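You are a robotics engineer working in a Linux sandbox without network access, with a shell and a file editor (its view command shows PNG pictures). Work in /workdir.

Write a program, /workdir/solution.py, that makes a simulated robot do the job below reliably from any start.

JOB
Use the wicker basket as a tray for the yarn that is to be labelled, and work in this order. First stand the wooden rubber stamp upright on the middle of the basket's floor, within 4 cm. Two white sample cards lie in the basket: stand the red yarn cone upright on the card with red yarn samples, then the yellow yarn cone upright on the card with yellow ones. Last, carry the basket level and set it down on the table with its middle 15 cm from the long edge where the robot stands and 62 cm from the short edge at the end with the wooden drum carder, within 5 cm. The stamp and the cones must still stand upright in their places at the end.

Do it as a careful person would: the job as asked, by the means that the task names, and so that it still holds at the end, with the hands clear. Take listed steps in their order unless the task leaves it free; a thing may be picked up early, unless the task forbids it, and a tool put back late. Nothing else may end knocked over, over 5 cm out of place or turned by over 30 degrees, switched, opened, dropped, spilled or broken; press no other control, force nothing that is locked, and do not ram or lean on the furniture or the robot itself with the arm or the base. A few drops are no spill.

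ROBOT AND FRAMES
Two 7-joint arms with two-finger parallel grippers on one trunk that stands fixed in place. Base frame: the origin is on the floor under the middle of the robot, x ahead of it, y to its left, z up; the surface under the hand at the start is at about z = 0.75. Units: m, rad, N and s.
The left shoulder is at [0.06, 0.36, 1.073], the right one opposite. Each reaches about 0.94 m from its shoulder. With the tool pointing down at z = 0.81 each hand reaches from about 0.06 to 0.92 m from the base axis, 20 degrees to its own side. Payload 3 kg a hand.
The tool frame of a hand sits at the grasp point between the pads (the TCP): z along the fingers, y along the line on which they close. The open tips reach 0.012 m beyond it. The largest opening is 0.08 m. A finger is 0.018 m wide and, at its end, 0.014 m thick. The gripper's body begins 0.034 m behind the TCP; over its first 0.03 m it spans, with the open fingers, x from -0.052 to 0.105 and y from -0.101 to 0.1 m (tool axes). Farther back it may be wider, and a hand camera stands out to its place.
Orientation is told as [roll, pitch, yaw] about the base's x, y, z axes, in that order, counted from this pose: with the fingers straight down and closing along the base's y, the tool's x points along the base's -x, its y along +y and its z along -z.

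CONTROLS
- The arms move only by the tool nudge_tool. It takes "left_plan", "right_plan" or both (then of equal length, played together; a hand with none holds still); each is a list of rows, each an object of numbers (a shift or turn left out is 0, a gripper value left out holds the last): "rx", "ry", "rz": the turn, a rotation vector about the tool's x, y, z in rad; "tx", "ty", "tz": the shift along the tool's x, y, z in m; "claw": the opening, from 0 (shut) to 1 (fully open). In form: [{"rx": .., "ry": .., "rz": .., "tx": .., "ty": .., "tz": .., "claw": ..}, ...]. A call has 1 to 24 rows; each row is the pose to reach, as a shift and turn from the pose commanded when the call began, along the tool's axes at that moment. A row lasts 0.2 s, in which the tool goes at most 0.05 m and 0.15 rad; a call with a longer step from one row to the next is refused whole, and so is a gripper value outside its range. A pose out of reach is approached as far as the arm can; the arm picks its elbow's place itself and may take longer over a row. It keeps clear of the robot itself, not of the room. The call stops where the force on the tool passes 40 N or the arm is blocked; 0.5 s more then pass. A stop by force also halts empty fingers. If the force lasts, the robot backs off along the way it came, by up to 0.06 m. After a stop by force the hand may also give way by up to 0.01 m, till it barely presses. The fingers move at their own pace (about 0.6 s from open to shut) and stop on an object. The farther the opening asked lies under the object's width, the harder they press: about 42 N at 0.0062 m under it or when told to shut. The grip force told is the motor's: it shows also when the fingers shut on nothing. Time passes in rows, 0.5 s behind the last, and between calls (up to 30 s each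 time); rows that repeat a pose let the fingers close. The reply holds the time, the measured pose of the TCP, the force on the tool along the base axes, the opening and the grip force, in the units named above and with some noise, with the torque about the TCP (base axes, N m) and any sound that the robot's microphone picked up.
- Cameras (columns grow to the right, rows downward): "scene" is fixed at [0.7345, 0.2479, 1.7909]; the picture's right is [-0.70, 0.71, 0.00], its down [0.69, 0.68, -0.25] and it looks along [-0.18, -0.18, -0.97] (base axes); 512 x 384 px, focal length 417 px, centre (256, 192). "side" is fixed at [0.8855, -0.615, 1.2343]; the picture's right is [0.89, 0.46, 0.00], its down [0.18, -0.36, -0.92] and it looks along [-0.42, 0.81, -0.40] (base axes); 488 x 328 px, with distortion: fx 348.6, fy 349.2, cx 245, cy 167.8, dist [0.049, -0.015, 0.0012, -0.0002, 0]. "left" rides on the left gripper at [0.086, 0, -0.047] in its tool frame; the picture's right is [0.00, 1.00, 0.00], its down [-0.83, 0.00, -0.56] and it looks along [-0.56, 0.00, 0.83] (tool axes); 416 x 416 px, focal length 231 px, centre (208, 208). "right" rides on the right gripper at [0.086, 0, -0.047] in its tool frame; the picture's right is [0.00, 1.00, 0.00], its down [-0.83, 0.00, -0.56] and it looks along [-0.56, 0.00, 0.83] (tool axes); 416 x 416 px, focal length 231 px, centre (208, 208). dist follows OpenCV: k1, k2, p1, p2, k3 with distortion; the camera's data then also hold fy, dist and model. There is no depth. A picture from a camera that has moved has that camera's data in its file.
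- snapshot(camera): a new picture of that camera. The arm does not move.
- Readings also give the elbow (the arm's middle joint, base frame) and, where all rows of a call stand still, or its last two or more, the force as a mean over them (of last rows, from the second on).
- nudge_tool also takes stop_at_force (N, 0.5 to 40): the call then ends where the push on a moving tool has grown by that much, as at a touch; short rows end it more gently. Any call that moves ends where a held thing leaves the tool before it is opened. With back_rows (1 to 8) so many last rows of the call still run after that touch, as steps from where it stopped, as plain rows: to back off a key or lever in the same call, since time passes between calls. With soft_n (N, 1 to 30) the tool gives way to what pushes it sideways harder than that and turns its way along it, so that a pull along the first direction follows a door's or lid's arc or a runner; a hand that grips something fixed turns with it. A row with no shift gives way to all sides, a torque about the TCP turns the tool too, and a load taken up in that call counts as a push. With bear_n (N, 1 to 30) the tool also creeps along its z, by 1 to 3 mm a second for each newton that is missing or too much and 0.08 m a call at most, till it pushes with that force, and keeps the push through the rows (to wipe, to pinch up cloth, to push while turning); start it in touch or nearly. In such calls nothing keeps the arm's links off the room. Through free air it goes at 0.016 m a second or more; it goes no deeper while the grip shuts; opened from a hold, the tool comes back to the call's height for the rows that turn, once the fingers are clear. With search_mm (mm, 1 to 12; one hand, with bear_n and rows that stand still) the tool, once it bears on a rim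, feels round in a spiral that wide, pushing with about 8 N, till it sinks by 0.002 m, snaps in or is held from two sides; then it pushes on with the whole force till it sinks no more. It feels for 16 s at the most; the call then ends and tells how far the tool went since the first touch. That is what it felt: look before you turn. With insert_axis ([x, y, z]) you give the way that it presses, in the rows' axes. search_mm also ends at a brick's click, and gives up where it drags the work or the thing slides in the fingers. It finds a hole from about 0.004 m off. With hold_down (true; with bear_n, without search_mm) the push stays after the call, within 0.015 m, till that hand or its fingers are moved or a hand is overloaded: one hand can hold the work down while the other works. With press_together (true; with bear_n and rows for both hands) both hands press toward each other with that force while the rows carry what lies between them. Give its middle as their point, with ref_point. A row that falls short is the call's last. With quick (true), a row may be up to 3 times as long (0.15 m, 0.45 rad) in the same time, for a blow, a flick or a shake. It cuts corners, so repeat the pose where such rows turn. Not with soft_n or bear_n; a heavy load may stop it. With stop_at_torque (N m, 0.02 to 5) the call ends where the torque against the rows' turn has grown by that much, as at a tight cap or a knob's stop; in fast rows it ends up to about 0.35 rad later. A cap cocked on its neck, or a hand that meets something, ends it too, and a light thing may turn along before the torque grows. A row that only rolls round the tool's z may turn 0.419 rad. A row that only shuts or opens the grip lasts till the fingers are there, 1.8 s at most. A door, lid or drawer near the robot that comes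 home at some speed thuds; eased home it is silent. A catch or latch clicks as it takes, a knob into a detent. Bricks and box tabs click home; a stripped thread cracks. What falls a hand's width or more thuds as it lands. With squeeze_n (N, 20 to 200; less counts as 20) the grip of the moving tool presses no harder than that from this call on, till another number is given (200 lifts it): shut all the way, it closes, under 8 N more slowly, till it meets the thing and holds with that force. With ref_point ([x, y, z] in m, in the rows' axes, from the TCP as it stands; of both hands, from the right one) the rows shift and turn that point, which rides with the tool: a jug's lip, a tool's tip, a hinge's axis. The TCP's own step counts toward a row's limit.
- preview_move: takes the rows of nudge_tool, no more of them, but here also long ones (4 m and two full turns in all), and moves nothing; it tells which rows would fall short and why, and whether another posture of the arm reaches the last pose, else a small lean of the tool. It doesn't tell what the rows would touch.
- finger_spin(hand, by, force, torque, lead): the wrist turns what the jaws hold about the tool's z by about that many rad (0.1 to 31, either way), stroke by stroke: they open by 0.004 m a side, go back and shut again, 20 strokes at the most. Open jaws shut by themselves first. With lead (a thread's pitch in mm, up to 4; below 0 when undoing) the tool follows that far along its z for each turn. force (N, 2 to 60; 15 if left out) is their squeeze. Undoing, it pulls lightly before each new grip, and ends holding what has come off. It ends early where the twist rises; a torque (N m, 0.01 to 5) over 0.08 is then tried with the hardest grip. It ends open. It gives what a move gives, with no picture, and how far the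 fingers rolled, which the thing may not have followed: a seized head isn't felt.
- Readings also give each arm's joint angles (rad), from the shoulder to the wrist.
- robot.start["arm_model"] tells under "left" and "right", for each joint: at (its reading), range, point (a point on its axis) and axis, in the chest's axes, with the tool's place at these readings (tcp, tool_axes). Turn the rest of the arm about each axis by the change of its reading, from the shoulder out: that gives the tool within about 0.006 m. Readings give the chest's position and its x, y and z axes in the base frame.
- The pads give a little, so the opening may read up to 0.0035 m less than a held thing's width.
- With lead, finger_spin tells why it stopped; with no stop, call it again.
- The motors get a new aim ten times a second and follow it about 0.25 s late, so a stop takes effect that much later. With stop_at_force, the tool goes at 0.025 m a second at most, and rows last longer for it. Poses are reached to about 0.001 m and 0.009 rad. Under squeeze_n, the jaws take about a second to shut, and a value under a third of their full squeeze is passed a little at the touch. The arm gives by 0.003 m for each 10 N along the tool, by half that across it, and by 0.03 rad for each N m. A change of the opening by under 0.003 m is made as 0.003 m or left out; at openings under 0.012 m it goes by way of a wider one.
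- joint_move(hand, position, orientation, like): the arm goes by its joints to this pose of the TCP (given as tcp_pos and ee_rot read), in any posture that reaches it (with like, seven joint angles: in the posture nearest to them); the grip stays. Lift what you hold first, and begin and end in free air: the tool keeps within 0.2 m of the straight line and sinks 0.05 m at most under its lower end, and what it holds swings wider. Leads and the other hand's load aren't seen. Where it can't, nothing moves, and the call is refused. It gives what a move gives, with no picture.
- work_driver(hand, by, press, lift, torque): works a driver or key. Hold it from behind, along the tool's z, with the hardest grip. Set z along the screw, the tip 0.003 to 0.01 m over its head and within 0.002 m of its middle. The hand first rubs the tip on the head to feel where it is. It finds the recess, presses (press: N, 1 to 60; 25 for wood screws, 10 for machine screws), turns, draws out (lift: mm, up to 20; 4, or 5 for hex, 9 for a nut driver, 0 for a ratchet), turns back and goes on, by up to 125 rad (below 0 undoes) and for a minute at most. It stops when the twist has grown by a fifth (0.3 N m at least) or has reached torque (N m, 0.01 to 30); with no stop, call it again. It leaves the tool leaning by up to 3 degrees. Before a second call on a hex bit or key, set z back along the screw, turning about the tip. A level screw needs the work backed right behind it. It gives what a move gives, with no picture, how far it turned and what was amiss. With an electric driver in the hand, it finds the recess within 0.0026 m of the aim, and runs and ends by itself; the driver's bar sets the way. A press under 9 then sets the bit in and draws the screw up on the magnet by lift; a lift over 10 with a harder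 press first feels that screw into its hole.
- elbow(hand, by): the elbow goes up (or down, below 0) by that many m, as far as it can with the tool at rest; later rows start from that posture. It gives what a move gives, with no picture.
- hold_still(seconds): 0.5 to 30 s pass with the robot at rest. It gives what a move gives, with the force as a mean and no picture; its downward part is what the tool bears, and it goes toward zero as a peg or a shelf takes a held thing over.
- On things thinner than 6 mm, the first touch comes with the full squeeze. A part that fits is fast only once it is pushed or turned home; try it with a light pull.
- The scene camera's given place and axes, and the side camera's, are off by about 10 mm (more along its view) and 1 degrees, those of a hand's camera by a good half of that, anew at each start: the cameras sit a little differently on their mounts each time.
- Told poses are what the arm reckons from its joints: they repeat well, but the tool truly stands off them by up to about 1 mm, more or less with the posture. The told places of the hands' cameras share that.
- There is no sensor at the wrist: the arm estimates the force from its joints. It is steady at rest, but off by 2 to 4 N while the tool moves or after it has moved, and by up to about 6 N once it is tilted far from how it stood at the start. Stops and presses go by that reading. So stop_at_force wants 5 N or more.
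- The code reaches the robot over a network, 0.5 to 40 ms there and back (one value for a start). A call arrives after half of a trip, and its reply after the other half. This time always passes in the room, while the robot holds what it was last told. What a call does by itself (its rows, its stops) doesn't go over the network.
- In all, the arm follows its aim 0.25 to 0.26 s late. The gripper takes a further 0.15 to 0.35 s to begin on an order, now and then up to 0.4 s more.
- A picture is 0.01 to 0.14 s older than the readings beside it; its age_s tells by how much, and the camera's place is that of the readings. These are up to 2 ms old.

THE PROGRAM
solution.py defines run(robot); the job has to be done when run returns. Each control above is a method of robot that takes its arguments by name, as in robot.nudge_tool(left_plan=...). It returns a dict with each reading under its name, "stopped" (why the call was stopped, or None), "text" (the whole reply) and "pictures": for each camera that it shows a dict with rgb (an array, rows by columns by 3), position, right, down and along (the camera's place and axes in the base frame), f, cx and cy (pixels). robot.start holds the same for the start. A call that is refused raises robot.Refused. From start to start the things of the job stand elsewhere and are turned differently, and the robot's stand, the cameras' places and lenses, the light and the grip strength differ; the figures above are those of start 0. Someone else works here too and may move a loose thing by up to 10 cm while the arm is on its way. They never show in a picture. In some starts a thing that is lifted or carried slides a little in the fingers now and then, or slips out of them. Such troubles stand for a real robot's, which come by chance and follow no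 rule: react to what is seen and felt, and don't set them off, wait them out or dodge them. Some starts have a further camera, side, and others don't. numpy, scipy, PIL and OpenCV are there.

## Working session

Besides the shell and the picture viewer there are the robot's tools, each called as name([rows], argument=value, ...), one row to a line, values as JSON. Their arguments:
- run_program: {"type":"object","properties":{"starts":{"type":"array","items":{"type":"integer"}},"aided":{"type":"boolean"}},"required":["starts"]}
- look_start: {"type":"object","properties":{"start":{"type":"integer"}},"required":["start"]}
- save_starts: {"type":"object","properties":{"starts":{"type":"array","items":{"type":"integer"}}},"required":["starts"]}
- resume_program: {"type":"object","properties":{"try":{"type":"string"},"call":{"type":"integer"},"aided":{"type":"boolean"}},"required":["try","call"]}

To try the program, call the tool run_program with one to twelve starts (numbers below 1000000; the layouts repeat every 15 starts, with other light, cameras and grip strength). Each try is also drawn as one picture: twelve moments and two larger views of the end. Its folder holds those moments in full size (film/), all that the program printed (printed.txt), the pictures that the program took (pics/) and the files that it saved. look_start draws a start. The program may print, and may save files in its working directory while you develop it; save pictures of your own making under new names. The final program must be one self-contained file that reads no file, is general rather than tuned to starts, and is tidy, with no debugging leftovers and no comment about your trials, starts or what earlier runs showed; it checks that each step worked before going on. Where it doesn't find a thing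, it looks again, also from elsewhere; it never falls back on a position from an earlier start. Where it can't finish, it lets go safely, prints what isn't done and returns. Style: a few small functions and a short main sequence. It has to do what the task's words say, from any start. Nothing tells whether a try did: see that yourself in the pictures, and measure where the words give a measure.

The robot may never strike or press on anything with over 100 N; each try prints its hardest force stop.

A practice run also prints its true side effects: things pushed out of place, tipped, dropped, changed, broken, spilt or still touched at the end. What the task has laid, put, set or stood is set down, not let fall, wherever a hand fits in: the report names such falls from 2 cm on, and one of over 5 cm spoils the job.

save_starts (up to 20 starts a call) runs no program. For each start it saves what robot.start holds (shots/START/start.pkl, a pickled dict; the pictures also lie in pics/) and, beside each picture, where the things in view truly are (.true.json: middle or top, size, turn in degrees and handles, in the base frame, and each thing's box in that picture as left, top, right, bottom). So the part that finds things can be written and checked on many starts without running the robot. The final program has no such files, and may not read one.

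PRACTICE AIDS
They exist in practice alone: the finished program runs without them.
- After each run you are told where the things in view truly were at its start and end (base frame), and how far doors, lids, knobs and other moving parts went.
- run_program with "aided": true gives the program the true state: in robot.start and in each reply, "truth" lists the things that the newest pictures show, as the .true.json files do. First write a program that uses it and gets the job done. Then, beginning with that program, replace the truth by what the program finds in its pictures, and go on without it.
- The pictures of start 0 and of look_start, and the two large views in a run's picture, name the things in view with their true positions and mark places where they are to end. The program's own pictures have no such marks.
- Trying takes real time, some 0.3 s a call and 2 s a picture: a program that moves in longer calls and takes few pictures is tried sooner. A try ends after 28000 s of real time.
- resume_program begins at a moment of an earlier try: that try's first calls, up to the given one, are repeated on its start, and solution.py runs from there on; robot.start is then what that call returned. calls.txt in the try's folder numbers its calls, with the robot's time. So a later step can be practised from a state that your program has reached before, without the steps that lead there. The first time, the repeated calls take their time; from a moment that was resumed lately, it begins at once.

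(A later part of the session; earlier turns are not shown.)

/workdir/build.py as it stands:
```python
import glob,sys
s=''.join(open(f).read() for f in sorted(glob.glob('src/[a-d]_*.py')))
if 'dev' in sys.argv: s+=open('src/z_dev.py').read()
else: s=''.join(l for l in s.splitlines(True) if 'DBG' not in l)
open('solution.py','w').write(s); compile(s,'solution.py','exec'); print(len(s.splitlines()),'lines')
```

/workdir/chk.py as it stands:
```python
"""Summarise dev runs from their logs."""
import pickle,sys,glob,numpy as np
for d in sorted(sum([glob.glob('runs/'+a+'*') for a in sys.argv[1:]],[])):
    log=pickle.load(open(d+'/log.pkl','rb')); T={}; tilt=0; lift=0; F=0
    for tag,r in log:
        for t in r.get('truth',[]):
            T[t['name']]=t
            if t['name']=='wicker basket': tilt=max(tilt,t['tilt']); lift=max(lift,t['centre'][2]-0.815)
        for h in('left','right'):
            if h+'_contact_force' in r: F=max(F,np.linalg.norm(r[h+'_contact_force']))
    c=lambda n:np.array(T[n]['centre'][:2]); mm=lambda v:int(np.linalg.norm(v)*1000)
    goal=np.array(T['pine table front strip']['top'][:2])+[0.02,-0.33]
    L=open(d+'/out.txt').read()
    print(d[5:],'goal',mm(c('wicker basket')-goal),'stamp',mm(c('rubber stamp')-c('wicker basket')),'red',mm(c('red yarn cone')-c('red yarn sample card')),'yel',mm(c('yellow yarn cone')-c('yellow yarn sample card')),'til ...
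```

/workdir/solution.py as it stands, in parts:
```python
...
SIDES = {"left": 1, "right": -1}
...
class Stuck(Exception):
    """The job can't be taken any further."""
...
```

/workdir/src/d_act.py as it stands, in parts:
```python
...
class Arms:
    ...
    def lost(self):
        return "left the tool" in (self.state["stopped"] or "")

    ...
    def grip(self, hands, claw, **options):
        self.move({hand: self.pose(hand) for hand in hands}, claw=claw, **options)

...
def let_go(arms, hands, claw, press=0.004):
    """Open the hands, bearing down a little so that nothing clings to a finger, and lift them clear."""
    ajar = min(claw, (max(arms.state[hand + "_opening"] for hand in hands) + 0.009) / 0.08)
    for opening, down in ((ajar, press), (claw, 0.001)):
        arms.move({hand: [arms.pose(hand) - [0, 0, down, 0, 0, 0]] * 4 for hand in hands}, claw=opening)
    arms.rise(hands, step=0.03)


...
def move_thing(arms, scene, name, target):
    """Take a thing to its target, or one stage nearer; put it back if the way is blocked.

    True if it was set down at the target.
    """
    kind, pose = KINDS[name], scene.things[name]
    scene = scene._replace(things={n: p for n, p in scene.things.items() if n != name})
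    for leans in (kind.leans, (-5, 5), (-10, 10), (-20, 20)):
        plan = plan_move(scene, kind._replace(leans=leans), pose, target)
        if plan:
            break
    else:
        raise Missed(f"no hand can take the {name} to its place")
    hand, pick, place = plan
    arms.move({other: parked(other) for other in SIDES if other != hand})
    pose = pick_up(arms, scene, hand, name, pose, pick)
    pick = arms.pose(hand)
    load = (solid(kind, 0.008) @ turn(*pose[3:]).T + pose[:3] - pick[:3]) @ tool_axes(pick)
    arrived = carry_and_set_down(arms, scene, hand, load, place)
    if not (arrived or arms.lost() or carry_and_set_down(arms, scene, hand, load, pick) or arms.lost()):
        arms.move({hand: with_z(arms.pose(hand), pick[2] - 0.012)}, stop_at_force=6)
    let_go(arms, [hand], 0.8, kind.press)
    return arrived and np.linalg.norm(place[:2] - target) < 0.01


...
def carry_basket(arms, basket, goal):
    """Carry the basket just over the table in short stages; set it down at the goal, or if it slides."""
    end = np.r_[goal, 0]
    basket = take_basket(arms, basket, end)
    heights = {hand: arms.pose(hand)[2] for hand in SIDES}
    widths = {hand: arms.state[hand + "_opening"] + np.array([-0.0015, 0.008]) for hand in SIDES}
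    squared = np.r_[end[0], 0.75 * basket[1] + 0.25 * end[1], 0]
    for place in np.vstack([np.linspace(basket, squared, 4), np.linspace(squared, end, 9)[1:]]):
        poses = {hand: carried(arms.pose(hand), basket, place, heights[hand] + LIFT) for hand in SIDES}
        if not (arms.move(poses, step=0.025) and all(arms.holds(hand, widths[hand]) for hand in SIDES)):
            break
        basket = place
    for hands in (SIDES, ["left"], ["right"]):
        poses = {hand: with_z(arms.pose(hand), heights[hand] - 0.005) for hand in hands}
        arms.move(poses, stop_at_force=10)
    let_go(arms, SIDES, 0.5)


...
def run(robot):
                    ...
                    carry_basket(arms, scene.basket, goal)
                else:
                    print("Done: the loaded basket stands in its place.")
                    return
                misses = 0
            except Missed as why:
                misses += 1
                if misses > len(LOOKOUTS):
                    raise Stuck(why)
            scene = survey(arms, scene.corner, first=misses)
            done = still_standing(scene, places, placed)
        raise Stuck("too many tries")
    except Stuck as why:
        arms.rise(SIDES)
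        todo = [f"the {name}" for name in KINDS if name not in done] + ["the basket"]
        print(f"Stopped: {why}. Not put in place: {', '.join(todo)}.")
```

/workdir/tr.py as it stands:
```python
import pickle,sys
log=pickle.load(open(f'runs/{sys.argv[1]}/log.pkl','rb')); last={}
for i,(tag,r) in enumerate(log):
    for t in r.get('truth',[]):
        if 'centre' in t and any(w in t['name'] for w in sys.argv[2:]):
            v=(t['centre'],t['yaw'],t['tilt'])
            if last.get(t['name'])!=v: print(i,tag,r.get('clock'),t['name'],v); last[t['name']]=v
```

run_program(starts=[311,301,309], aided=true)

```text
start 311: the program ran to its end; ended at 298 s after 254 calls; force stops 0; side effects: none; picture: runs/046_start311/film.png
truly, at the start (base frame, m): rubber stamp middle [0.61, -0.332, 0.789], turned 87.0 degrees; wicker basket middle [0.679, 0.304, 0.815], turned 91.0 degrees; red yarn cone middle [0.735, -0.102, 0.825], turned -73.0 degrees; red yarn sample card middle [0.678, 0.399, 0.759], turned 1.0 degrees; yellow yarn cone middle [0.581, -0.19, 0.825], turned -155.0 degrees; yellow yarn sample card middle [0.68, 0.209, 0.759], turned 1.0 degrees; pine table front strip top [0.67, 0.05, 0.75], turned -90.0 degrees
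truly, at the end (base frame, m): rubber stamp middle [0.695, -0.28, 0.797], turned 66.0 degrees; wicker basket middle [0.69, -0.279, 0.815], turned 90.0 degrees; red yarn cone middle [0.694, -0.188, 0.833], turned -26.0 degrees; red yarn sample card middle [0.691, -0.184, 0.759], turned -1.0 degrees; yellow yarn cone middle [0.694, -0.374, 0.833], turned -155.0 degrees; yellow yarn sample card middle [0.69, -0.373, 0.759], turned 0.0 degrees; pine table front strip top [0.67, 0.05, 0.75], turned -90.0 degrees
truly, parts that move: warp beam wing nut turns from 0 (shut) to 180 (open) degrees: 0 at the start, 0 to 0 on the way, 0 at the end; row counter count key slides from 0 (shut) to 2 (open) mm: -0 at the start, -0 to -0 on the way, -0 at the end; warp beam turns from 0 (shut) to -14 (open) degrees: -0 at the start, -0 to -0 on the way, -0 at the end; row counter reset key slides from 0 (shut) to 2 (open) mm: -0 at the start, -0 to -0 on the way, -0 at the end
Done: the loaded basket stands in its place. | slips 0 | missed 0 | moves 4 carries 2

start 301: the program ran to its end; ended at 293 s after 258 calls; force stops 0; side effects: none; picture: runs/046_start301/film.png
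truly, at the start (base frame, m): rubber stamp middle [0.642, -0.22, 0.789], turned -152.0 degrees; wicker basket middle [0.64, 0.3, 0.815], turned -90.0 degrees; red yarn cone middle [0.726, -0.009, 0.825], turned -116.0 degrees; red yarn sample card middle [0.64, 0.205, 0.759], turned 180.0 degrees; yellow yarn cone middle [0.549, -0.102, 0.825], turned 70.0 degrees; yellow yarn sample card middle [0.64, 0.395, 0.759], turned 180.0 degrees; pine table front strip top [0.62, 0.15, 0.75], turned -90.0 degrees; wide shed stick middle [0.795, -0.235, 0.754], turned -90.0 degrees; sanding block middle [0.89, -0.17, 0.765], turned -86.0 degrees; waxing sponge middle [0.89, -0.32, 0.764]; roll of raw wool middle [0.795, -0.45, 0.76], turned -98.0 degrees
truly, at the end (base frame, m): rubber stamp middle [0.65, -0.18, 0.797], turned -143.0 degrees; wicker basket middle [0.649, -0.178, 0.815], turned -90.0 degrees; red yarn cone middle [0.646, -0.272, 0.833], turned -118.0 degrees; red yarn sample card middle [0.649, -0.272, 0.759], turned 178.0 degrees; yellow yarn cone middle [0.652, -0.084, 0.833], turned 66.0 degrees; yellow yarn sample card middle [0.65, -0.081, 0.759], turned 179.0 degrees; pine table front strip top [0.62, 0.15, 0.75], turned -90.0 degrees; wide shed stick middle [0.795, -0.235, 0.754], turned -90.0 degrees; sanding block middle [0.89, -0.17, 0.765], turned -86.0 degrees
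truly, parts that move: warp beam turns from 0 (shut) to -14 (open) degrees: -0 at the start, -0 to -0 on the way, -0 at the end; warp beam wing nut turns from 0 (shut) to 180 (open) degrees: 0 at the start, 0 to 0 on the way, 0 at the end; row counter reset key slides from 0 (shut) to 2 (open) mm: -0 at the start, -0 to -0 on the way, -0 at the end; row counter count key slides from 0 (shut) to 2 (open) mm: -0 at the start, -0 to -0 on the way, -0 at the end
Done: the loaded basket stands in its place. | slips 0 | missed 0 | moves 4 carries 2

start 309: the program ran to its end; ended at 294 s after 246 calls; force stops 0; side effects: none; picture: runs/046_start309/film.png
truly, at the start (base frame, m): rubber stamp middle [0.629, -0.253, 0.789], turned -34.0 degrees; wicker basket middle [0.69, 0.2, 0.815], turned -90.0 degrees; red yarn cone middle [0.776, -0.092, 0.825], turned 28.0 degrees; red yarn sample card middle [0.69, 0.105, 0.759], turned 180.0 degrees; yellow yarn cone middle [0.586, -0.09, 0.825], turned 83.0 degrees; yellow yarn sample card middle [0.69, 0.295, 0.759], turned 180.0 degrees; pine table front strip top [0.67, 0.05, 0.75], turned -90.0 degrees; wide shed stick middle [0.845, -0.335, 0.754], turned -90.0 degrees
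truly, at the end (base frame, m): rubber stamp middle [0.688, -0.28, 0.797], turned -33.0 degrees; wicker basket middle [0.687, -0.283, 0.815], turned -90.0 degrees; red yarn cone middle [0.69, -0.372, 0.833], turned 31.0 degrees; red yarn sample card middle [0.688, -0.376, 0.759], turned 180.0 degrees; yellow yarn cone middle [0.687, -0.189, 0.833], turned 84.0 degrees; yellow yarn sample card middle [0.687, -0.187, 0.759], turned -180.0 degrees; pine table front strip top [0.67, 0.05, 0.75], turned -90.0 degrees
truly, parts that move: warp beam turns from 0 (shut) to -14 (open) degrees: -0 at the start, -0 to -0 on the way, -0 at the end; warp beam wing nut turns from 0 (shut) to 180 (open) degrees: 0 at the start, 0 to 0 on the way, 0 at the end; row counter reset key slides from 0 (shut) to 2 (open) mm: -0 at the start, -0 to -0 on the way, -0 at the end; row counter count key slides from 0 (shut) to 2 (open) mm: -0 at the start, -0 to -0 on the way, -0 at the end
Done: the loaded basket stands in its place. | slips 1 | missed 0 | moves 5 carries 1
```

```bash
cd /workdir && cp final_v1.py solution.py; python3 chk.py 046_ | cut -c1-120; for s in 311 301; do echo == $s; sed -n '/take_basket/,/carry_basket/p' runs/046_start$s/out.txt | head -22 | cut -c1-250; python3 tr.py 046_start$s wicker | head -16; done; grep "left the tool" runs/046_start309/out.txt | cut -c1-200
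```

```text
046_start301 goal 9 stamp 2 red 3 yel 3 tilts [0, 0, 0] btilt 4 lift 0.041 F 23 slips 0 nopick 0 Done: the loaded basket
046_start309 goal 4 stamp 3 red 4 yel 2 tilts [0, 0, 0] btilt 1 lift 0.040 F 24 slips 1 nopick 0 Done: the loaded basket
046_start311 goal 1 stamp 5 red 5 yel 4 tilts [0, 0, 0] btilt 3 lift 0.042 F 20 slips 0 nopick 0 Done: the loaded basket
== 311
>> take_basket [] [0.681 0.303 0.014] ('basket', (0.78)) cpu 3.7
   #180 226.3 rows 2  [('l', [0.6789, 0.4793, 0.8973], [-2.3, 4.2, -4.2], 0.0105), ('r', [0.6833, 0.128, 0.8966], [-1.0, -4.0, -6.7], 0.0135)]  
   #181 228.2 rows 1 {'stop_at_force': 10} [('l', [0.6795, 0.4792, 0.877], [-1.8, 1.8, -3.8], 0.0105), ('r', [0.6838, 0.1284, 0.8719], [-2.1, -2.3, -4.8], 0.013)] stopped in row 1 (left hand): the force on the tool changed by as much as was asked; th
   #182 229.2 rows 1 {'stop_at_force': 10} [('l', [0.679, 0.4789, 0.8768], [-2.2, 2.9, -4.2], 0.0105)] stopped in row 1 (left hand): the force on the tool changed by as much as was asked; the commanded pose now li 
   #183 230.8 rows 1 {'stop_at_force': 10} [('r', [0.6833, 0.1275, 0.8586], [-2.2, -2.4, -3.6], 0.0118)] stopped in row 1 (right hand): the force on the tool changed by as much as was asked; the commanded pose now l 
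   #184 232.2 rows 4  [('l', [0.6791, 0.4781, 0.8739], [-2.1, -0.2, -0.9], 0.021), ('r', [0.6833, 0.1286, 0.8543], [-1.6, -1.1, -1.5], 0.0208)]  
   #185 233.9 rows 4  [('l', [0.679, 0.4782, 0.8728], [-2.1, -0.2, -1.0], 0.04), ('r', [0.683, 0.1286, 0.8533], [-1.4, -1.2, -1.3], 0.0398)]  
   #186 235.4 rows 5  [('l', [0.6789, 0.4781, 0.9902], [-1.9, 0.1, -0.9], 0.04), ('r', [0.6827, 0.1279, 0.9899], [-1.9, -0.8, -1.7], 0.0398)]  
>> carry_basket [] None  cpu 3.8
>> take_basket [] [0.682 0.301 0.016] ('basket', (0.78)) cpu 3.5
   #221 266.9 rows 2  [('l', [0.6782, 0.4749, 0.8972], [-2.7, 2.8, -4.6], 0.0125), ('r', [0.684, 0.1272, 0.8959], [-2.0, -3.4, -4.1], 0.0125)]  
   #222 268.0 rows 2  [('l', [0.6824, 0.4265, 0.9013], [-2.3, 1.7, -4.4], 0.0125), ('r', [0.6858, 0.0785, 0.9003], [-0.9, -2.8, -4.9], 0.0125)]  
   #223 268.9 rows 2  [('l', [0.6866, 0.378, 0.8999], [-1.8, 1.9, -4.3], 0.0127), ('r', [0.6884, 0.0303, 0.8973], [-2.4, -2.7, -4.5], 0.0125)]  
   #224 269.9 rows 2  [('l', [0.6913, 0.3294, 0.8996], [-2.0, 1.2, -3.8], 0.0127), ('r', [0.6912, -0.0185, 0.8984], [-1.3, -2.2, -4.4], 0.0125)]  
   #225 271.0 rows 3  [('l', [0.691, 0.2759, 0.8989], [-2.4, 2.6, -2.7], 0.0127), ('r', [0.6901, -0.0719, 0.8975], [-2.7, -3.5, -4.6], 0.0125)]  
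   #226 272.1 rows 3  [('l', [0.6917, 0.2214, 0.8995], [-1.9, 2.4, -4.4], 0.0127), ('r', [0.6908, -0.1262, 0.8982], [-0.9, -1.6, -4.6], 0.0125)]  
   #227 273.2 rows 3  [('l', [0.6918, 0.1667, 0.8992], [-1.7, 2.0, -4.7], 0.013), ('r', [0.6906, -0.181, 0.8979], [-1.0, -1.9, -5.5], 0.0125)]  
   #228 274.3 rows 3  [('l', [0.6915, 0.113, 0.8983], [-2.1, 2.0, -5.2], 0.013), ('r', [0.6906, -0.2345, 0.8973], [-1.4, -2.1, -3.2], 0.0125)]  
   #229 275.4 rows 3  [('l', [0.6919, 0.0585, 0.8989], [-2.4, 3.1, -4.7], 0.0127), ('r', [0.6907, -0.2891, 0.8983], [-1.3, -3.7, -4.4], 0.0125)]  
   #230 276.7 rows 3  [('l', [0.6921, 0.0035, 0.8994], [-3.0, 1.4, -4.1], 0.013), ('r', [0.6913, -0.3443, 0.8981], [-1.9, -2.8, -4.4], 0.0125)]  
   #231 277.8 rows 3  [('l', [0.692, -0.0507, 0.8987], [-2.9, 2.1, -4.2], 0.013), ('r', [0.6914, -0.3984, 0.8974], [-0.5, -2.6, -3.6], 0.0125)]  
   #232 278.9 rows 3  [('l', [0.692, -0.1045, 0.8978], [-2.7, 1.8, -4.5], 0.013), ('r', [0.6916, -0.4523, 0.8979], [-1.4, -2.7, -4.5], 0.0125)]  
0 start 0.0 wicker basket ([0.679, 0.304, 0.815], 91.0, 0)
180 move 226.3 wicker basket ([0.679, 0.3, 0.844], 91.0, 3)
181 move 228.2 wicker basket ([0.68, 0.3, 0.822], 91.0, 2)
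182 move 229.2 wicker basket ([0.679, 0.3, 0.822], 91.0, 2)
183 move 230.8 wicker basket ([0.679, 0.301, 0.815], 91.0, 0)
184 move 232.2 wicker basket ([0.68, 0.301, 0.815], 91.0, 0)
221 move 266.9 wicker basket ([0.679, 0.301, 0.853], 91.0, 0)
222 move 268.0 wicker basket ([0.682, 0.253, 0.857], 90.0, 0)
223 move 268.9 wicker basket ([0.686, 0.205, 0.855], 90.0, 0)
224 move 269.9 wicker basket ([0.689, 0.156, 0.855], 90.0, 0)
225 move 271.0 wicker basket ([0.689, 0.102, 0.855], 90.0, 0)
226 move 272.1 wicker basket ([0.689, 0.048, 0.855], 90.0, 0)
227 move 273.2 wicker basket ([0.689, -0.007, 0.855], 90.0, 0)
228 move 274.3 wicker basket ([0.689, -0.061, 0.854], 90.0, 0)
229 move 275.4 wicker basket ([0.689, -0.115, 0.855], 90.0, 0)
230 move 276.7 wicker basket ([0.69, -0.17, 0.855], 90.0, 0)
== 301
>> take_basket [] [0.639 0.301 0.01 ] ('basket', (0.81)) cpu 4.2
   #181 222.7 rows 2  [('l', [0.6373, 0.4757, 0.8974], [1.1, 1.1, -4.2], 0.0124), ('r', [0.6405, 0.1274, 0.8983], [0.0, -0.5, -3.8], 0.0125)]  
   #182 223.7 rows 2  [('l', [0.6407, 0.4357, 0.9002], [1.0, 2.1, -6.7], 0.0128), ('r', [0.6436, 0.0871, 0.8976], [1.1, -0.4, -2.2], 0.0125)]  
   #183 224.7 rows 2  [('l', [0.6443, 0.3971, 0.8985], [1.6, 12.1, -4.2], 0.0137), ('r', [0.6447, 0.0458, 0.8955], [-0.6, -11.1, -5.4], 0.014)]  
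   #184 225.6 rows 2  [('l', [0.6478, 0.3585, 0.8991], [1.2, 9.1, -0.9], 0.009), ('r', [0.6476, 0.0051, 0.8974], [-0.1, -6.3, -5.0], 0.0142)]  
   #185 227.4 rows 2 {'stop_at_force': 10} [('l', [0.6485, 0.3573, 0.8826], [1.3, 3.1, -0.3], 0.0091), ('r', [0.6485, 0.0041, 0.8773], [-2.0, -2.7, -2.7], 0.0138)] stopped in row 2 (left hand): the force on the tool changed by as much as was asked; t
   #186 228.4 rows 1 {'stop_at_force': 10} [('l', [0.648, 0.357, 0.8826], [1.9, 3.0, -0.4], 0.0091)] stopped in row 1 (left hand): the force on the tool changed by as much as was asked; the commanded pose now li 
   #187 230.2 rows 1 {'stop_at_force': 10} [('r', [0.6484, 0.0028, 0.8585], [0.9, -2.7, -2.2], 0.0125)] stopped in row 1 (right hand): the force on the tool changed by as much as was asked; the commanded pose now l 
   #188 231.5 rows 4  [('l', [0.647, 0.356, 0.8795], [1.0, 0.3, -1.1], 0.0215), ('r', [0.6485, 0.0039, 0.854], [0.3, 0.4, 1.8], 0.0215)]  
   #189 233.2 rows 4  [('l', [0.6473, 0.356, 0.8784], [1.3, 0.9, -0.9], 0.0395), ('r', [0.6482, 0.0039, 0.853], [0.4, -0.9, 1.4], 0.0406)]  
   #190 234.7 rows 5  [('l', [0.6475, 0.3562, 0.9911], [1.6, 2.6, -1.8], 0.0395), ('r', [0.6485, 0.0036, 0.9916], [-0.3, 1.0, 0.8], 0.0406)]  
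>> carry_basket [] None  cpu 4.3
>> take_basket [] [0.648 0.178 0.015] ('basket', (0.81)) cpu 3.2
   #225 263.4 rows 2  [('l', [0.6453, 0.352, 0.8974], [1.2, 2.2, -6.0], 0.0125), ('r', [0.65, 0.0037, 0.8964], [0.4, -1.8, -4.7], 0.0124)]  
   #226 264.3 rows 2  [('l', [0.6461, 0.3225, 0.9], [1.1, 3.0, -5.0], 0.0125), ('r', [0.649, -0.0261, 0.899], [1.2, -2.6, -2.9], 0.0124)]  
   #227 265.2 rows 2  [('l', [0.6472, 0.2927, 0.8992], [0.2, 3.4, -6.2], 0.0126), ('r', [0.6486, -0.0559, 0.8989], [0.8, -1.3, -2.2], 0.0124)]  
   #228 266.1 rows 2  [('l', [0.648, 0.2632, 0.899], [1.3, 4.6, -6.9], 0.0126), ('r', [0.648, -0.0854, 0.898], [0.2, -2.1, -2.8], 0.0124)]  
   #229 267.1 rows 2  [('l', [0.6483, 0.2295, 0.8993], [0.6, 3.4, -6.0], 0.0128), ('r', [0.6478, -0.1191, 0.8985], [1.4, -1.5, -1.7], 0.0125)]  
   #230 268.0 rows 2  [('l', [0.6475, 0.1962, 0.8986], [1.1, 3.4, -4.9], 0.013), ('r', [0.6476, -0.1523, 0.8974], [2.1, -0.9, -2.8], 0.0125)]  
   #231 268.9 rows 2  [('l', [0.6481, 0.1628, 0.8988], [0.7, 3.7, -4.0], 0.013), ('r', [0.6477, -0.186, 0.8985], [-0.2, -1.4, -2.9], 0.0125)]  
   #232 269.8 rows 2  [('l', [0.648, 0.1299, 0.8977], [0.8, 3.4, -6.3], 0.0128), ('r', [0.6477, -0.2184, 0.898], [0.3, -0.8, -2.9], 0.0125)]  
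   #233 271.5 rows 2  [('l', [0.6484, 0.0965, 0.8986], [1.4, 2.7, -5.7], 0.0128), ('r', [0.6487, -0.2522, 0.8977], [1.7, -1.5, -2.1], 0.0125)]  
0 start 0.0 wicker basket ([0.64, 0.3, 0.815], -90.0, 0)
180 move 221.7 wicker basket ([0.64, 0.302, 0.815], -90.0, 0)
181 move 222.7 wicker basket ([0.641, 0.301, 0.855], -90.0, 0)
182 move 223.7 wicker basket ([0.644, 0.262, 0.856], -90.0, 0)
183 move 224.7 wicker basket ([0.645, 0.217, 0.841], -90.0, 4)
184 move 225.6 wicker basket ([0.648, 0.176, 0.843], -90.0, 4)
185 move 227.4 wicker basket ([0.649, 0.176, 0.824], -90.0, 3)
186 move 228.4 wicker basket ([0.648, 0.175, 0.824], -90.0, 3)
187 move 230.2 wicker basket ([0.648, 0.177, 0.815], -90.0, 0)
224 move 262.5 wicker basket ([0.648, 0.178, 0.815], -90.0, 0)
225 move 263.4 wicker basket ([0.648, 0.178, 0.853], -90.0, 0)
226 move 264.3 wicker basket ([0.648, 0.148, 0.856], -90.0, 0)
227 move 265.2 wicker basket ([0.649, 0.118, 0.856], -90.0, 0)
228 move 266.1 wicker basket ([0.649, 0.089, 0.855], -90.0, 0)
229 move 267.1 wicker basket ([0.649, 0.055, 0.855], -91.0, 0)
230 move 268.0 wicker basket ([0.648, 0.022, 0.854], -90.0, 0)
   #105 136.5 rows 14  [('r', [0.7033, -0.0129, 1.035], [-0.4, -0.6, 0.5], 0.0)] stopped in row 8 (right hand): the held thing left the tool; the commanded pose is now the measured one 
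```

```bash
cd /workdir && python3 - <<'E'
p='src/d_act.py'; s=open(p).read()
s=s.replace('''    let_go(arms, [hand], 0.8, kind.press)
''','''    if arms.lost():
        print(f"The {name} slipped out of the fingers.")
    let_go(arms, [hand], 0.8, kind.press)
''')
s=s.replace('''widths[hand]) for hand in SIDES)):
            break
''','''widths[hand]) for hand in SIDES)):
            print("The basket slid or was held up; it is set down for a new grip.")
            break
''')
s=s.replace('''                    raise Stuck(why)
''','''                    raise Stuck(why)
                print(f"Looking again: {why}.")
''')
open(p,'w').write(s)
E
python3 build.py; diff final_v1.py solution.py; cp solution.py final_v2.py
```

```text
747 lines
657a658,659
>     if arms.lost():
>         print(f"The {name} slipped out of the fingers.")
695a698
>             print("The basket slid or was held up; it is set down for a new grip.")
736a740
>                 print(f"Looking again: {why}.")
```

run_program(starts=[312,313,314,315,316,317,318,319,320,321,322,323])

```text
start 312: the program ran to its end; ended at 260 s after 213 calls; force stops 0; side effects: none; picture: runs/047_start312/film.png
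truly, at the start (base frame, m): rubber stamp middle [0.727, -0.18, 0.789], turned -4.0 degrees; wicker basket middle [0.656, 0.383, 0.815], turned 96.0 degrees; red yarn cone middle [0.759, 0.062, 0.825], turned -74.0 degrees; red yarn sample card middle [0.646, 0.477, 0.759], turned 6.0 degrees; yellow yarn cone middle [0.645, -0.012, 0.825], turned 31.0 degrees; yellow yarn sample card middle [0.667, 0.288, 0.759], turned 6.0 degrees; pine table front strip top [0.67, 0.1, 0.75], turned -90.0 degrees
truly, at the end (base frame, m): rubber stamp middle [0.687, -0.222, 0.797], turned -13.0 degrees; wicker basket middle [0.682, -0.223, 0.815], turned 90.0 degrees; red yarn cone middle [0.685, -0.124, 0.833], turned -98.0 degrees; red yarn sample card middle [0.682, -0.126, 0.759], turned 0.0 degrees; yellow yarn cone middle [0.685, -0.312, 0.833], turned 26.0 degrees; yellow yarn sample card middle [0.683, -0.315, 0.759], turned 2.0 degrees; pine table front strip top [0.67, 0.1, 0.75], turned -90.0 degrees; wide shed stick middle [0.845, -0.285, 0.754], turned -90.0 degrees
truly, parts that move: row counter count key slides from 0 (shut) to 2 (open) mm: -0 at the start, -0 to -0 on the way, -0 at the end; warp beam wing nut turns from 0 (shut) to 180 (open) degrees: 0 at the start, 0 to 0 on the way, 0 at the end; warp beam turns from 0 (shut) to -14 (open) degrees: -0 at the start, -0 to -0 on the way, -0 at the end; row counter reset key slides from 0 (shut) to 2 (open) mm: -0 at the start, -0 to -0 on the way, -0 at the end
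Done: the loaded basket stands in its place.

start 313: the program ran to its end; ended at 328 s after 281 calls; force stops 0; side effects: none; picture: runs/047_start313/film.png
truly, at the start (base frame, m): rubber stamp middle [0.601, -0.248, 0.789], turned 46.0 degrees; wicker basket middle [0.62, 0.251, 0.815], turned 98.0 degrees; red yarn cone middle [0.667, -0.076, 0.825], turned -68.0 degrees; red yarn sample card middle [0.607, 0.345, 0.759], turned 8.0 degrees; yellow yarn cone middle [0.552, -0.059, 0.825], turned -50.0 degrees; yellow yarn sample card middle [0.633, 0.157, 0.759], turned 8.0 degrees; pine table front strip top [0.62, 0.05, 0.75], turned -90.0 degrees; wide shed stick middle [0.795, -0.335, 0.754], turned -90.0 degrees
truly, at the end (base frame, m): rubber stamp middle [0.637, -0.285, 0.797], turned 40.0 degrees; wicker basket middle [0.632, -0.282, 0.815], turned 90.0 degrees; red yarn cone middle [0.634, -0.191, 0.833], turned -76.0 degrees; red yarn sample card middle [0.632, -0.188, 0.759], turned 0.0 degrees; yellow yarn cone middle [0.637, -0.376, 0.833], turned -58.0 degrees; yellow yarn sample card middle [0.632, -0.377, 0.759], turned 0.0 degrees; pine table front strip top [0.62, 0.05, 0.75], turned -90.0 degrees; wide shed stick middle [0.795, -0.335, 0.754], turned -90.0 degrees
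truly, parts that move: warp beam wing nut turns from 0 (shut) to 180 (open) degrees: 0 at the start, 0 to 0 on the way, 0 at the end; warp beam turns from 0 (shut) to -14 (open) degrees: -0 at the start, -0 to -0 on the way, -0 at the end; row counter count key slides from 0 (shut) to 2 (open) mm: -0 at the start, -0 to -0 on the way, -0 at the end; row counter reset key slides from 0 (shut) to 2 (open) mm: -0 at the start, -0 to -0 on the way, -0 at the end
The yellow cone slipped out of the fingers.
The yellow cone slipped out of the fingers.
Done: the loaded basket stands in its place.

start 314: the program ran to its end; ended at 246 s after 213 calls; force stops 0; side effects: none; picture: runs/047_start314/film.png
truly, at the start (base frame, m): rubber stamp middle [0.689, -0.245, 0.789], turned -142.0 degrees; wicker basket middle [0.686, 0.289, 0.815], turned -94.0 degrees; red yarn cone middle [0.733, 0.0, 0.825], turned -22.0 degrees; red yarn sample card middle [0.68, 0.194, 0.759], turned 176.0 degrees; yellow yarn cone middle [0.623, -0.15, 0.825], turned -74.0 degrees; yellow yarn sample card middle [0.692, 0.384, 0.759], turned 176.0 degrees; pine table front strip top [0.67, 0.1, 0.75], turned -90.0 degrees
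truly, at the end (base frame, m): rubber stamp middle [0.691, -0.233, 0.797], turned -171.0 degrees; wicker basket middle [0.689, -0.231, 0.815], turned -90.0 degrees; red yarn cone middle [0.69, -0.32, 0.833], turned -38.0 degrees; red yarn sample card middle [0.69, -0.322, 0.759], turned 179.0 degrees; yellow yarn cone middle [0.69, -0.136, 0.833], turned -70.0 degrees; yellow yarn sample card middle [0.69, -0.133, 0.759], turned -180.0 degrees; pine table front strip top [0.67, 0.1, 0.75], turned -90.0 degrees; wide shed stick middle [0.845, -0.285, 0.754], turned -90.0 degrees
truly, parts that move: warp beam turns from 0 (shut) to -14 (open) degrees: -0 at the start, -0 to -0 on the way, -0 at the end; warp beam wing nut turns from 0 (shut) to 180 (open) degrees: 0 at the start, 0 to 0 on the way, 0 at the end; row counter count key slides from 0 (shut) to 2 (open) mm: -0 at the start, -0 to -0 on the way, -0 at the end; row counter reset key slides from 0 (shut) to 2 (open) mm: -0 at the start, -0 to -0 on the way, -0 at the end
Done: the loaded basket stands in its place.

start 315: the program ran to its end; ended at 334 s after 281 calls; force stops 0; side effects: none; picture: runs/047_start315/film.png
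truly, at the start (base frame, m): rubber stamp middle [0.732, -0.18, 0.789], turned 39.0 degrees; wicker basket middle [0.69, 0.3, 0.815], turned -90.0 degrees; red yarn cone middle [0.762, -0.071, 0.825], turned -86.0 degrees; red yarn sample card middle [0.69, 0.205, 0.759], turned 180.0 degrees; yellow yarn cone middle [0.606, -0.095, 0.825], turned 97.0 degrees; yellow yarn sample card middle [0.69, 0.395, 0.759], turned 180.0 degrees; pine table front strip top [0.67, 0.15, 0.75], turned -90.0 degrees; wide shed stick middle [0.845, -0.235, 0.754], turned -90.0 degrees; sanding block middle [0.94, -0.17, 0.765], turned -86.0 degrees
truly, at the end (base frame, m): rubber stamp middle [0.691, -0.176, 0.797], turned 27.0 degrees; wicker basket middle [0.69, -0.174, 0.815], turned -90.0 degrees; red yarn cone middle [0.694, -0.265, 0.833], turned -91.0 degrees; red yarn sample card middle [0.688, -0.267, 0.759], turned 178.0 degrees; yellow yarn cone middle [0.695, -0.08, 0.833], turned 100.0 degrees; yellow yarn sample card middle [0.69, -0.079, 0.759], turned 179.0 degrees; pine table front strip top [0.67, 0.15, 0.75], turned -90.0 degrees; wide shed stick middle [0.845, -0.235, 0.754], turned -90.0 degrees
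truly, parts that move: warp beam turns from 0 (shut) to -14 (open) degrees: -0 at the start, -0 to -0 on the way, -0 at the end; warp beam wing nut turns from 0 (shut) to 180 (open) degrees: 0 at the start, 0 to 0 on the way, 0 at the end; row counter count key slides from 0 (shut) to 2 (open) mm: -0 at the start, -0 to -0 on the way, -0 at the end; row counter reset key slides from 0 (shut) to 2 (open) mm: -0 at the start, -0 to -0 on the way, -0 at the end
The red cone slipped out of the fingers.
The red cone slipped out of the fingers.
Done: the loaded basket stands in its place.

start 316: the program ran to its end; ended at 245 s after 213 calls; force stops 0; side effects: none; picture: runs/047_start316/film.png
truly, at the start (base frame, m): rubber stamp middle [0.642, -0.22, 0.789], turned -152.0 degrees; wicker basket middle [0.64, 0.3, 0.815], turned -90.0 degrees; red yarn cone middle [0.726, -0.009, 0.825], turned -116.0 degrees; red yarn sample card middle [0.64, 0.205, 0.759], turned 180.0 degrees; yellow yarn cone middle [0.549, -0.102, 0.825], turned 70.0 degrees; yellow yarn sample card middle [0.64, 0.395, 0.759], turned 180.0 degrees; pine table front strip top [0.62, 0.15, 0.75], turned -90.0 degrees; wide shed stick middle [0.795, -0.235, 0.754], turned -90.0 degrees; sanding block middle [0.89, -0.17, 0.765], turned -86.0 degrees; waxing sponge middle [0.89, -0.32, 0.764]
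truly, at the end (base frame, m): rubber stamp middle [0.654, -0.18, 0.797], turned -155.0 degrees; wicker basket middle [0.651, -0.18, 0.815], turned -91.0 degrees; red yarn cone middle [0.65, -0.271, 0.833], turned -118.0 degrees; red yarn sample card middle [0.649, -0.274, 0.759], turned 178.0 degrees; yellow yarn cone middle [0.655, -0.087, 0.833], turned 70.0 degrees; yellow yarn sample card middle [0.653, -0.083, 0.759], turned 180.0 degrees; pine table front strip top [0.62, 0.15, 0.75], turned -90.0 degrees; wide shed stick middle [0.795, -0.235, 0.754], turned -90.0 degrees; sanding block middle [0.89, -0.17, 0.765], turned -86.0 degrees
truly, parts that move: warp beam turns from 0 (shut) to -14 (open) degrees: -0 at the start, -0 to -0 on the way, -0 at the end; warp beam wing nut turns from 0 (shut) to 180 (open) degrees: 0 at the start, 0 to 0 on the way, 0 at the end; row counter count key slides from 0 (shut) to 2 (open) mm: -0 at the start, -0 to -0 on the way, -0 at the end; row counter reset key slides from 0 (shut) to 2 (open) mm: -0 at the start, -0 to -0 on the way, -0 at the end
Done: the loaded basket stands in its place.

start 317: the program ran to its end; ended at 258 s after 213 calls; force stops 0; side effects: none; picture: runs/047_start317/film.png
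truly, at the start (base frame, m): rubber stamp middle [0.699, -0.354, 0.789], turned -105.0 degrees; wicker basket middle [0.718, 0.304, 0.815], turned -85.0 degrees; red yarn cone middle [0.739, -0.111, 0.825], turned 49.0 degrees; red yarn sample card middle [0.726, 0.209, 0.759], turned -175.0 degrees; yellow yarn cone middle [0.589, -0.231, 0.825], turned -62.0 degrees; yellow yarn sample card middle [0.71, 0.399, 0.759], turned -175.0 degrees; pine table front strip top [0.67, 0.05, 0.75], turned -90.0 degrees
truly, at the end (base frame, m): rubber stamp middle [0.691, -0.278, 0.797], turned -110.0 degrees; wicker basket middle [0.689, -0.278, 0.815], turned -90.0 degrees; red yarn cone middle [0.695, -0.372, 0.833], turned 44.0 degrees; red yarn sample card middle [0.69, -0.374, 0.759], turned -180.0 degrees; yellow yarn cone middle [0.69, -0.182, 0.833], turned 23.0 degrees; yellow yarn sample card middle [0.689, -0.183, 0.759], turned -180.0 degrees; pine table front strip top [0.67, 0.05, 0.75], turned -90.0 degrees
truly, parts that move: warp beam wing nut turns from 0 (shut) to 180 (open) degrees: 0 at the start, 0 to 0 on the way, 0 at the end; warp beam turns from 0 (shut) to -14 (open) degrees: -0 at the start, -0 to -0 on the way, -0 at the end; row counter count key slides from 0 (shut) to 2 (open) mm: -0 at the start, -0 to -0 on the way, -0 at the end; row counter reset key slides from 0 (shut) to 2 (open) mm: -0 at the start, -0 to -0 on the way, -0 at the end
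Done: the loaded basket stands in its place.

start 318: the program ran to its end; ended at 371 s after 315 calls; force stops 0; side effects: none; picture: runs/047_start318/film.png
truly, at the start (base frame, m): rubber stamp middle [0.656, -0.179, 0.789], turned 153.0 degrees; wicker basket middle [0.61, 0.367, 0.815], turned 100.0 degrees; red yarn cone middle [0.673, 0.016, 0.825], turned -11.0 degrees; red yarn sample card middle [0.594, 0.461, 0.759], turned 10.0 degrees; yellow yarn cone middle [0.551, -0.076, 0.825], turned 71.0 degrees; yellow yarn sample card middle [0.626, 0.273, 0.759], turned 10.0 degrees; pine table front strip top [0.62, 0.15, 0.75], turned -90.0 degrees
truly, at the end (base frame, m): rubber stamp middle [0.632, -0.174, 0.797], turned 174.0 degrees; wicker basket middle [0.629, -0.176, 0.815], turned 90.0 degrees; red yarn cone middle [0.627, -0.077, 0.833], turned -17.0 degrees; red yarn sample card middle [0.629, -0.082, 0.759], turned 1.0 degrees; yellow yarn cone middle [0.631, -0.265, 0.833], turned 62.0 degrees; yellow yarn sample card middle [0.63, -0.269, 0.759], turned 0.0 degrees; pine table front strip top [0.62, 0.15, 0.75], turned -90.0 degrees; wide shed stick middle [0.795, -0.235, 0.754], turned -90.0 degrees; sanding block middle [0.89, -0.17, 0.765], turned -86.0 degrees
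truly, parts that move: warp beam turns from 0 (shut) to -14 (open) degrees: -0 at the start, -0 to -0 on the way, -0 at the end; warp beam wing nut turns from 0 (shut) to 180 (open) degrees: 0 at the start, 0 to 0 on the way, 0 at the end; row counter count key slides from 0 (shut) to 2 (open) mm: -0 at the start, -0 to -0 on the way, -0 at the end; row counter reset key slides from 0 (shut) to 2 (open) mm: -0 at the start, -0 to -0 on the way, -0 at the end
The red cone slipped out of the fingers.
The yellow cone slipped out of the fingers.
The yellow cone slipped out of the fingers.
Done: the loaded basket stands in its place.

start 319: the program ran to its end; ended at 254 s after 212 calls; force stops 0; side effects: none; picture: runs/047_start319/film.png
truly, at the start (base frame, m): rubber stamp middle [0.769, -0.217, 0.789], turned -97.0 degrees; wicker basket middle [0.696, 0.285, 0.815], turned 87.0 degrees; red yarn cone middle [0.809, -0.061, 0.825], turned 110.0 degrees; red yarn sample card middle [0.702, 0.38, 0.759], turned -3.0 degrees; yellow yarn cone middle [0.677, -0.089, 0.825], turned 20.0 degrees; yellow yarn sample card middle [0.69, 0.19, 0.759], turned -3.0 degrees; pine table front strip top [0.72, 0.1, 0.75], turned -90.0 degrees
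truly, at the end (base frame, m): rubber stamp middle [0.733, -0.224, 0.797], turned -125.0 degrees; wicker basket middle [0.735, -0.227, 0.815], turned 89.0 degrees; red yarn cone middle [0.733, -0.129, 0.833], turned -178.0 degrees; red yarn sample card middle [0.736, -0.132, 0.759], turned -1.0 degrees; yellow yarn cone middle [0.733, -0.322, 0.833], turned 22.0 degrees; yellow yarn sample card middle [0.734, -0.321, 0.759], turned -1.0 degrees; pine table front strip top [0.72, 0.1, 0.75], turned -90.0 degrees
truly, parts that move: warp beam turns from 0 (shut) to -14 (open) degrees: -0 at the start, -0 to -0 on the way, -0 at the end; warp beam wing nut turns from 0 (shut) to 180 (open) degrees: 0 at the start, 0 to 0 on the way, 0 at the end; row counter reset key slides from 0 (shut) to 2 (open) mm: -0 at the start, -0 to -0 on the way, -0 at the end; row counter count key slides from 0 (shut) to 2 (open) mm: -0 at the start, -0 to -0 on the way, -0 at the end
Done: the loaded basket stands in its place.

start 320: the program ran to its end; ended at 202 s after 177 calls; force stops 0; side effects: none; picture: runs/047_start320/film.png
truly, at the start (base frame, m): rubber stamp middle [0.71, -0.282, 0.789], turned 106.0 degrees; wicker basket middle [0.693, 0.109, 0.815], turned 100.0 degrees; red yarn cone middle [0.742, -0.167, 0.825], turned -83.0 degrees; red yarn sample card middle [0.676, 0.203, 0.759], turned 10.0 degrees; yellow yarn cone middle [0.618, -0.194, 0.825], turned 84.0 degrees; yellow yarn sample card middle [0.71, 0.015, 0.759], turned 10.0 degrees; pine table front strip top [0.67, 0.05, 0.75], turned -90.0 degrees
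truly, at the end (base frame, m): rubber stamp middle [0.693, -0.274, 0.797], turned 55.0 degrees; wicker basket middle [0.691, -0.271, 0.815], turned 90.0 degrees; red yarn cone middle [0.693, -0.179, 0.833], turned -93.0 degrees; red yarn sample card middle [0.661, -0.177, 0.759], turned 0.0 degrees; yellow yarn cone middle [0.695, -0.367, 0.833], turned 74.0 degrees; yellow yarn sample card middle [0.691, -0.366, 0.759], turned 0.0 degrees; pine table front strip top [0.67, 0.05, 0.75], turned -90.0 degrees
truly, parts that move: warp beam turns from 0 (shut) to -14 (open) degrees: -0 at the start, -0 to -0 on the way, -0 at the end; warp beam wing nut turns from 0 (shut) to 180 (open) degrees: 0 at the start, 0 to 0 on the way, 0 at the end; row counter count key slides from 0 (shut) to 2 (open) mm: -0 at the start, -0 to -0 on the way, -0 at the end; row counter reset key slides from 0 (shut) to 2 (open) mm: -0 at the start, -0 to -0 on the way, -0 at the end
Done: the loaded basket stands in its place.

start 321: the program ran to its end; ended at 208 s after 179 calls; force stops 0; side effects: none; picture: runs/047_start321/film.png
truly, at the start (base frame, m): rubber stamp middle [0.647, -0.157, 0.789], turned 147.0 degrees; wicker basket middle [0.602, 0.307, 0.815], turned 87.0 degrees; red yarn cone middle [0.735, -0.011, 0.825], turned -157.0 degrees; red yarn sample card middle [0.606, 0.402, 0.759], turned -3.0 degrees; yellow yarn cone middle [0.616, -0.036, 0.825], turned -135.0 degrees; yellow yarn sample card middle [0.598, 0.212, 0.759], turned -3.0 degrees; pine table front strip top [0.62, 0.15, 0.75], turned -90.0 degrees; wide shed stick middle [0.795, -0.235, 0.754], turned -90.0 degrees; sanding block middle [0.89, -0.17, 0.765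], turned -86.0 degrees; waxing sponge middle [0.89, -0.32, 0.764]
truly, at the end (base frame, m): rubber stamp middle [0.65, -0.175, 0.797], turned 139.0 degrees; wicker basket middle [0.649, -0.179, 0.815], turned 89.0 degrees; red yarn cone middle [0.65, -0.079, 0.833], turned -177.0 degrees; red yarn sample card middle [0.65, -0.082, 0.759], turned -2.0 degrees; yellow yarn cone middle [0.647, -0.267, 0.833], turned -133.0 degrees; yellow yarn sample card middle [0.648, -0.273, 0.759], turned -2.0 degrees; pine table front strip top [0.62, 0.15, 0.75], turned -90.0 degrees; wide shed stick middle [0.795, -0.235, 0.754], turned -90.0 degrees; sanding block middle [0.89, -0.17, 0.765], turned -86.0 degrees
truly, parts that move: warp beam turns from 0 (shut) to -14 (open) degrees: -0 at the start, -0 to -0 on the way, -0 at the end; warp beam wing nut turns from 0 (shut) to 180 (open) degrees: 0 at the start, 0 to 0 on the way, 0 at the end; row counter reset key slides from 0 (shut) to 2 (open) mm: -0 at the start, -0 to -0 on the way, -0 at the end; row counter count key slides from 0 (shut) to 2 (open) mm: -0 at the start, -0 to -0 on the way, -0 at the end
Done: the loaded basket stands in its place.

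start 322: the program ran to its end; ended at 248 s after 212 calls; force stops 0; side effects: none; picture: runs/047_start322/film.png
truly, at the start (base frame, m): rubber stamp middle [0.711, -0.134, 0.789], turned 134.0 degrees; wicker basket middle [0.636, 0.3, 0.815], turned -94.0 degrees; red yarn cone middle [0.734, -0.033, 0.825], turned -115.0 degrees; red yarn sample card middle [0.629, 0.205, 0.759], turned 176.0 degrees; yellow yarn cone middle [0.598, -0.006, 0.825], turned 41.0 degrees; yellow yarn sample card middle [0.643, 0.395, 0.759], turned 176.0 degrees; pine table front strip top [0.62, 0.1, 0.75], turned -90.0 degrees
truly, at the end (base frame, m): rubber stamp middle [0.643, -0.233, 0.797], turned 136.0 degrees; wicker basket middle [0.64, -0.234, 0.815], turned -90.0 degrees; red yarn cone middle [0.642, -0.325, 0.833], turned -110.0 degrees; red yarn sample card middle [0.639, -0.33, 0.759], turned 180.0 degrees; yellow yarn cone middle [0.643, -0.138, 0.833], turned 47.0 degrees; yellow yarn sample card middle [0.64, -0.14, 0.759], turned 180.0 degrees; pine table front strip top [0.62, 0.1, 0.75], turned -90.0 degrees; wide shed stick middle [0.795, -0.285, 0.754], turned -90.0 degrees
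truly, parts that move: warp beam turns from 0 (shut) to -14 (open) degrees: -0 at the start, -0 to -0 on the way, -0 at the end; warp beam wing nut turns from 0 (shut) to 180 (open) degrees: 0 at the start, 0 to 0 on the way, 0 at the end; row counter count key slides from 0 (shut) to 2 (open) mm: -0 at the start, -0 to -0 on the way, -0 at the end; row counter reset key slides from 0 (shut) to 2 (open) mm: -0 at the start, -0 to -0 on the way, -0 at the end
Done: the loaded basket stands in its place.

start 323: the program ran to its end; ended at 209 s after 179 calls; force stops 0; side effects: none; picture: runs/047_start323/film.png
truly, at the start (base frame, m): rubber stamp middle [0.587, -0.171, 0.789], turned -159.0 degrees; wicker basket middle [0.628, 0.457, 0.815], turned -88.0 degrees; red yarn cone middle [0.706, -0.055, 0.825], turned 13.0 degrees; red yarn sample card middle [0.631, 0.362, 0.759], turned -178.0 degrees; yellow yarn cone middle [0.551, -0.07, 0.825], turned -49.0 degrees; yellow yarn sample card middle [0.625, 0.552, 0.759], turned -178.0 degrees; pine table front strip top [0.62, 0.1, 0.75], turned -90.0 degrees
truly, at the end (base frame, m): rubber stamp middle [0.648, -0.24, 0.797], turned -170.0 degrees; wicker basket middle [0.647, -0.238, 0.815], turned -90.0 degrees; red yarn cone middle [0.649, -0.33, 0.833], turned 11.0 degrees; red yarn sample card middle [0.646, -0.333, 0.759], turned 180.0 degrees; yellow yarn cone middle [0.648, -0.147, 0.833], turned -51.0 degrees; yellow yarn sample card middle [0.647, -0.143, 0.759], turned 180.0 degrees; pine table front strip top [0.62, 0.1, 0.75], turned -90.0 degrees; wide shed stick middle [0.795, -0.285, 0.754], turned -90.0 degrees
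truly, parts that move: warp beam turns from 0 (shut) to -14 (open) degrees: -0 at the start, -0 to -0 on the way, -0 at the end; warp beam wing nut turns from 0 (shut) to 180 (open) degrees: 0 at the start, 0 to 0 on the way, 0 at the end; row counter count key slides from 0 (shut) to 2 (open) mm: -0 at the start, -0 to -0 on the way, -0 at the end
Done: the loaded basket stands in its place.
```

```bash
cd /workdir && cat show.py | head -30; ls runs/047_start320/pics | grep png | tr '\n' ' ' | cut -c1-2000; echo; awk '{printf "%s", ($4=="snapshot"?"s":"n")}' runs/047_start320/calls.txt | sed -e 's/nssnssnssnssnss/ SURVEY /g' -e 's/nsnsnsnsns/ close /g'
```

```text
import pickle,sys,cv2,numpy as np
def pics(run):
    out=[]
    for tag,r in pickle.load(open(f'runs/{run}/log.pkl','rb')):
        if tag=='start': continue
        for c,p in r.get('pictures',{}).items(): out.append((tag,c,p,r))
    return out
def sheet(ims,out='v/a.png',cols=4,size=None):
    h=max(i.shape[0] for i in ims); w=max(i.shape[1] for i in ims)
    M=np.zeros(((len(ims)+cols-1)//cols*h,min(cols,len(ims))*w,3),np.uint8)
    for k,im in enumerate(ims): M[k//cols*h:k//cols*h+im.shape[0],k%cols*w:k%cols*w+im.shape[1]]=im
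    if size: M=cv2.resize(M,None,fx=size,fy=size,interpolation=cv2.INTER_AREA)
    cv2.imwrite(out,M)
def lab(rgb,t):
    im=np.ascontiguousarray(rgb[:,:,::-1]).copy(); cv2.putText(im,t,(4,14),0,0.5,(0,255,0),1); return im
if __name__=='__main__':
    P=pics(sys.argv[1]); print([(i,t,c) for i,(t,c,_,_) in enumerate(P)])
    sel=[int(a) for a in sys.argv[2:]] or range(len(P))
    sheet([lab(P[i][2]['rgb'],f'{i} {P[i][0]} {P[i][1]}') for i in sel])
000_left.png 000_right.png 000_scene.png 000_side.png 002_right.png 006_left.png 007_right.png 009_left.png 010_right.png 012_left.png 013_right.png 015_left.png 016_right.png 019_left.png 020_right.png 023_left.png 027_right.png 029_right.png 031_right.png 033_right.png 036_right.png 051_left.png 052_right.png 054_left.png 055_right.png 057_left.png 058_right.png 060_left.png 061_right.png 064_left.png 065_right.png 069_right.png 071_right.png 074_right.png 076_right.png 078_right.png 093_left.png 094_right.png 096_left.png 097_right.png 099_left.png 100_right.png 102_left.png 103_right.png 106_left.png 107_right.png 111_right.png 113_right.png 115_right.png 117_right.png 119_right.png 133_left.png 134_right.png 136_left.png 137_right.png 139_left.png 140_right.png 143_left.png 144_right.png 146_left.png 147_right.png 149_left.png 150_right.png 152_left.png 153_right.png 155_left.png 156_right.png 159_left.png 160_right.png 162_left.png 163_right.png 190_left.png 191_right.png 193_left.png 194_right.png 197_left.png 198_right.png 200_left.png 201_right.png 203_left.png 204_right.png 

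nsn SURVEY nsn close nnnnnnnnn SURVEY n close nnnnnnnnn SURVEY n close nnnnnnnnn SURVEY  SURVEY nnnnnnnnnnnnnnnnnnnnnn SURVEY 
```

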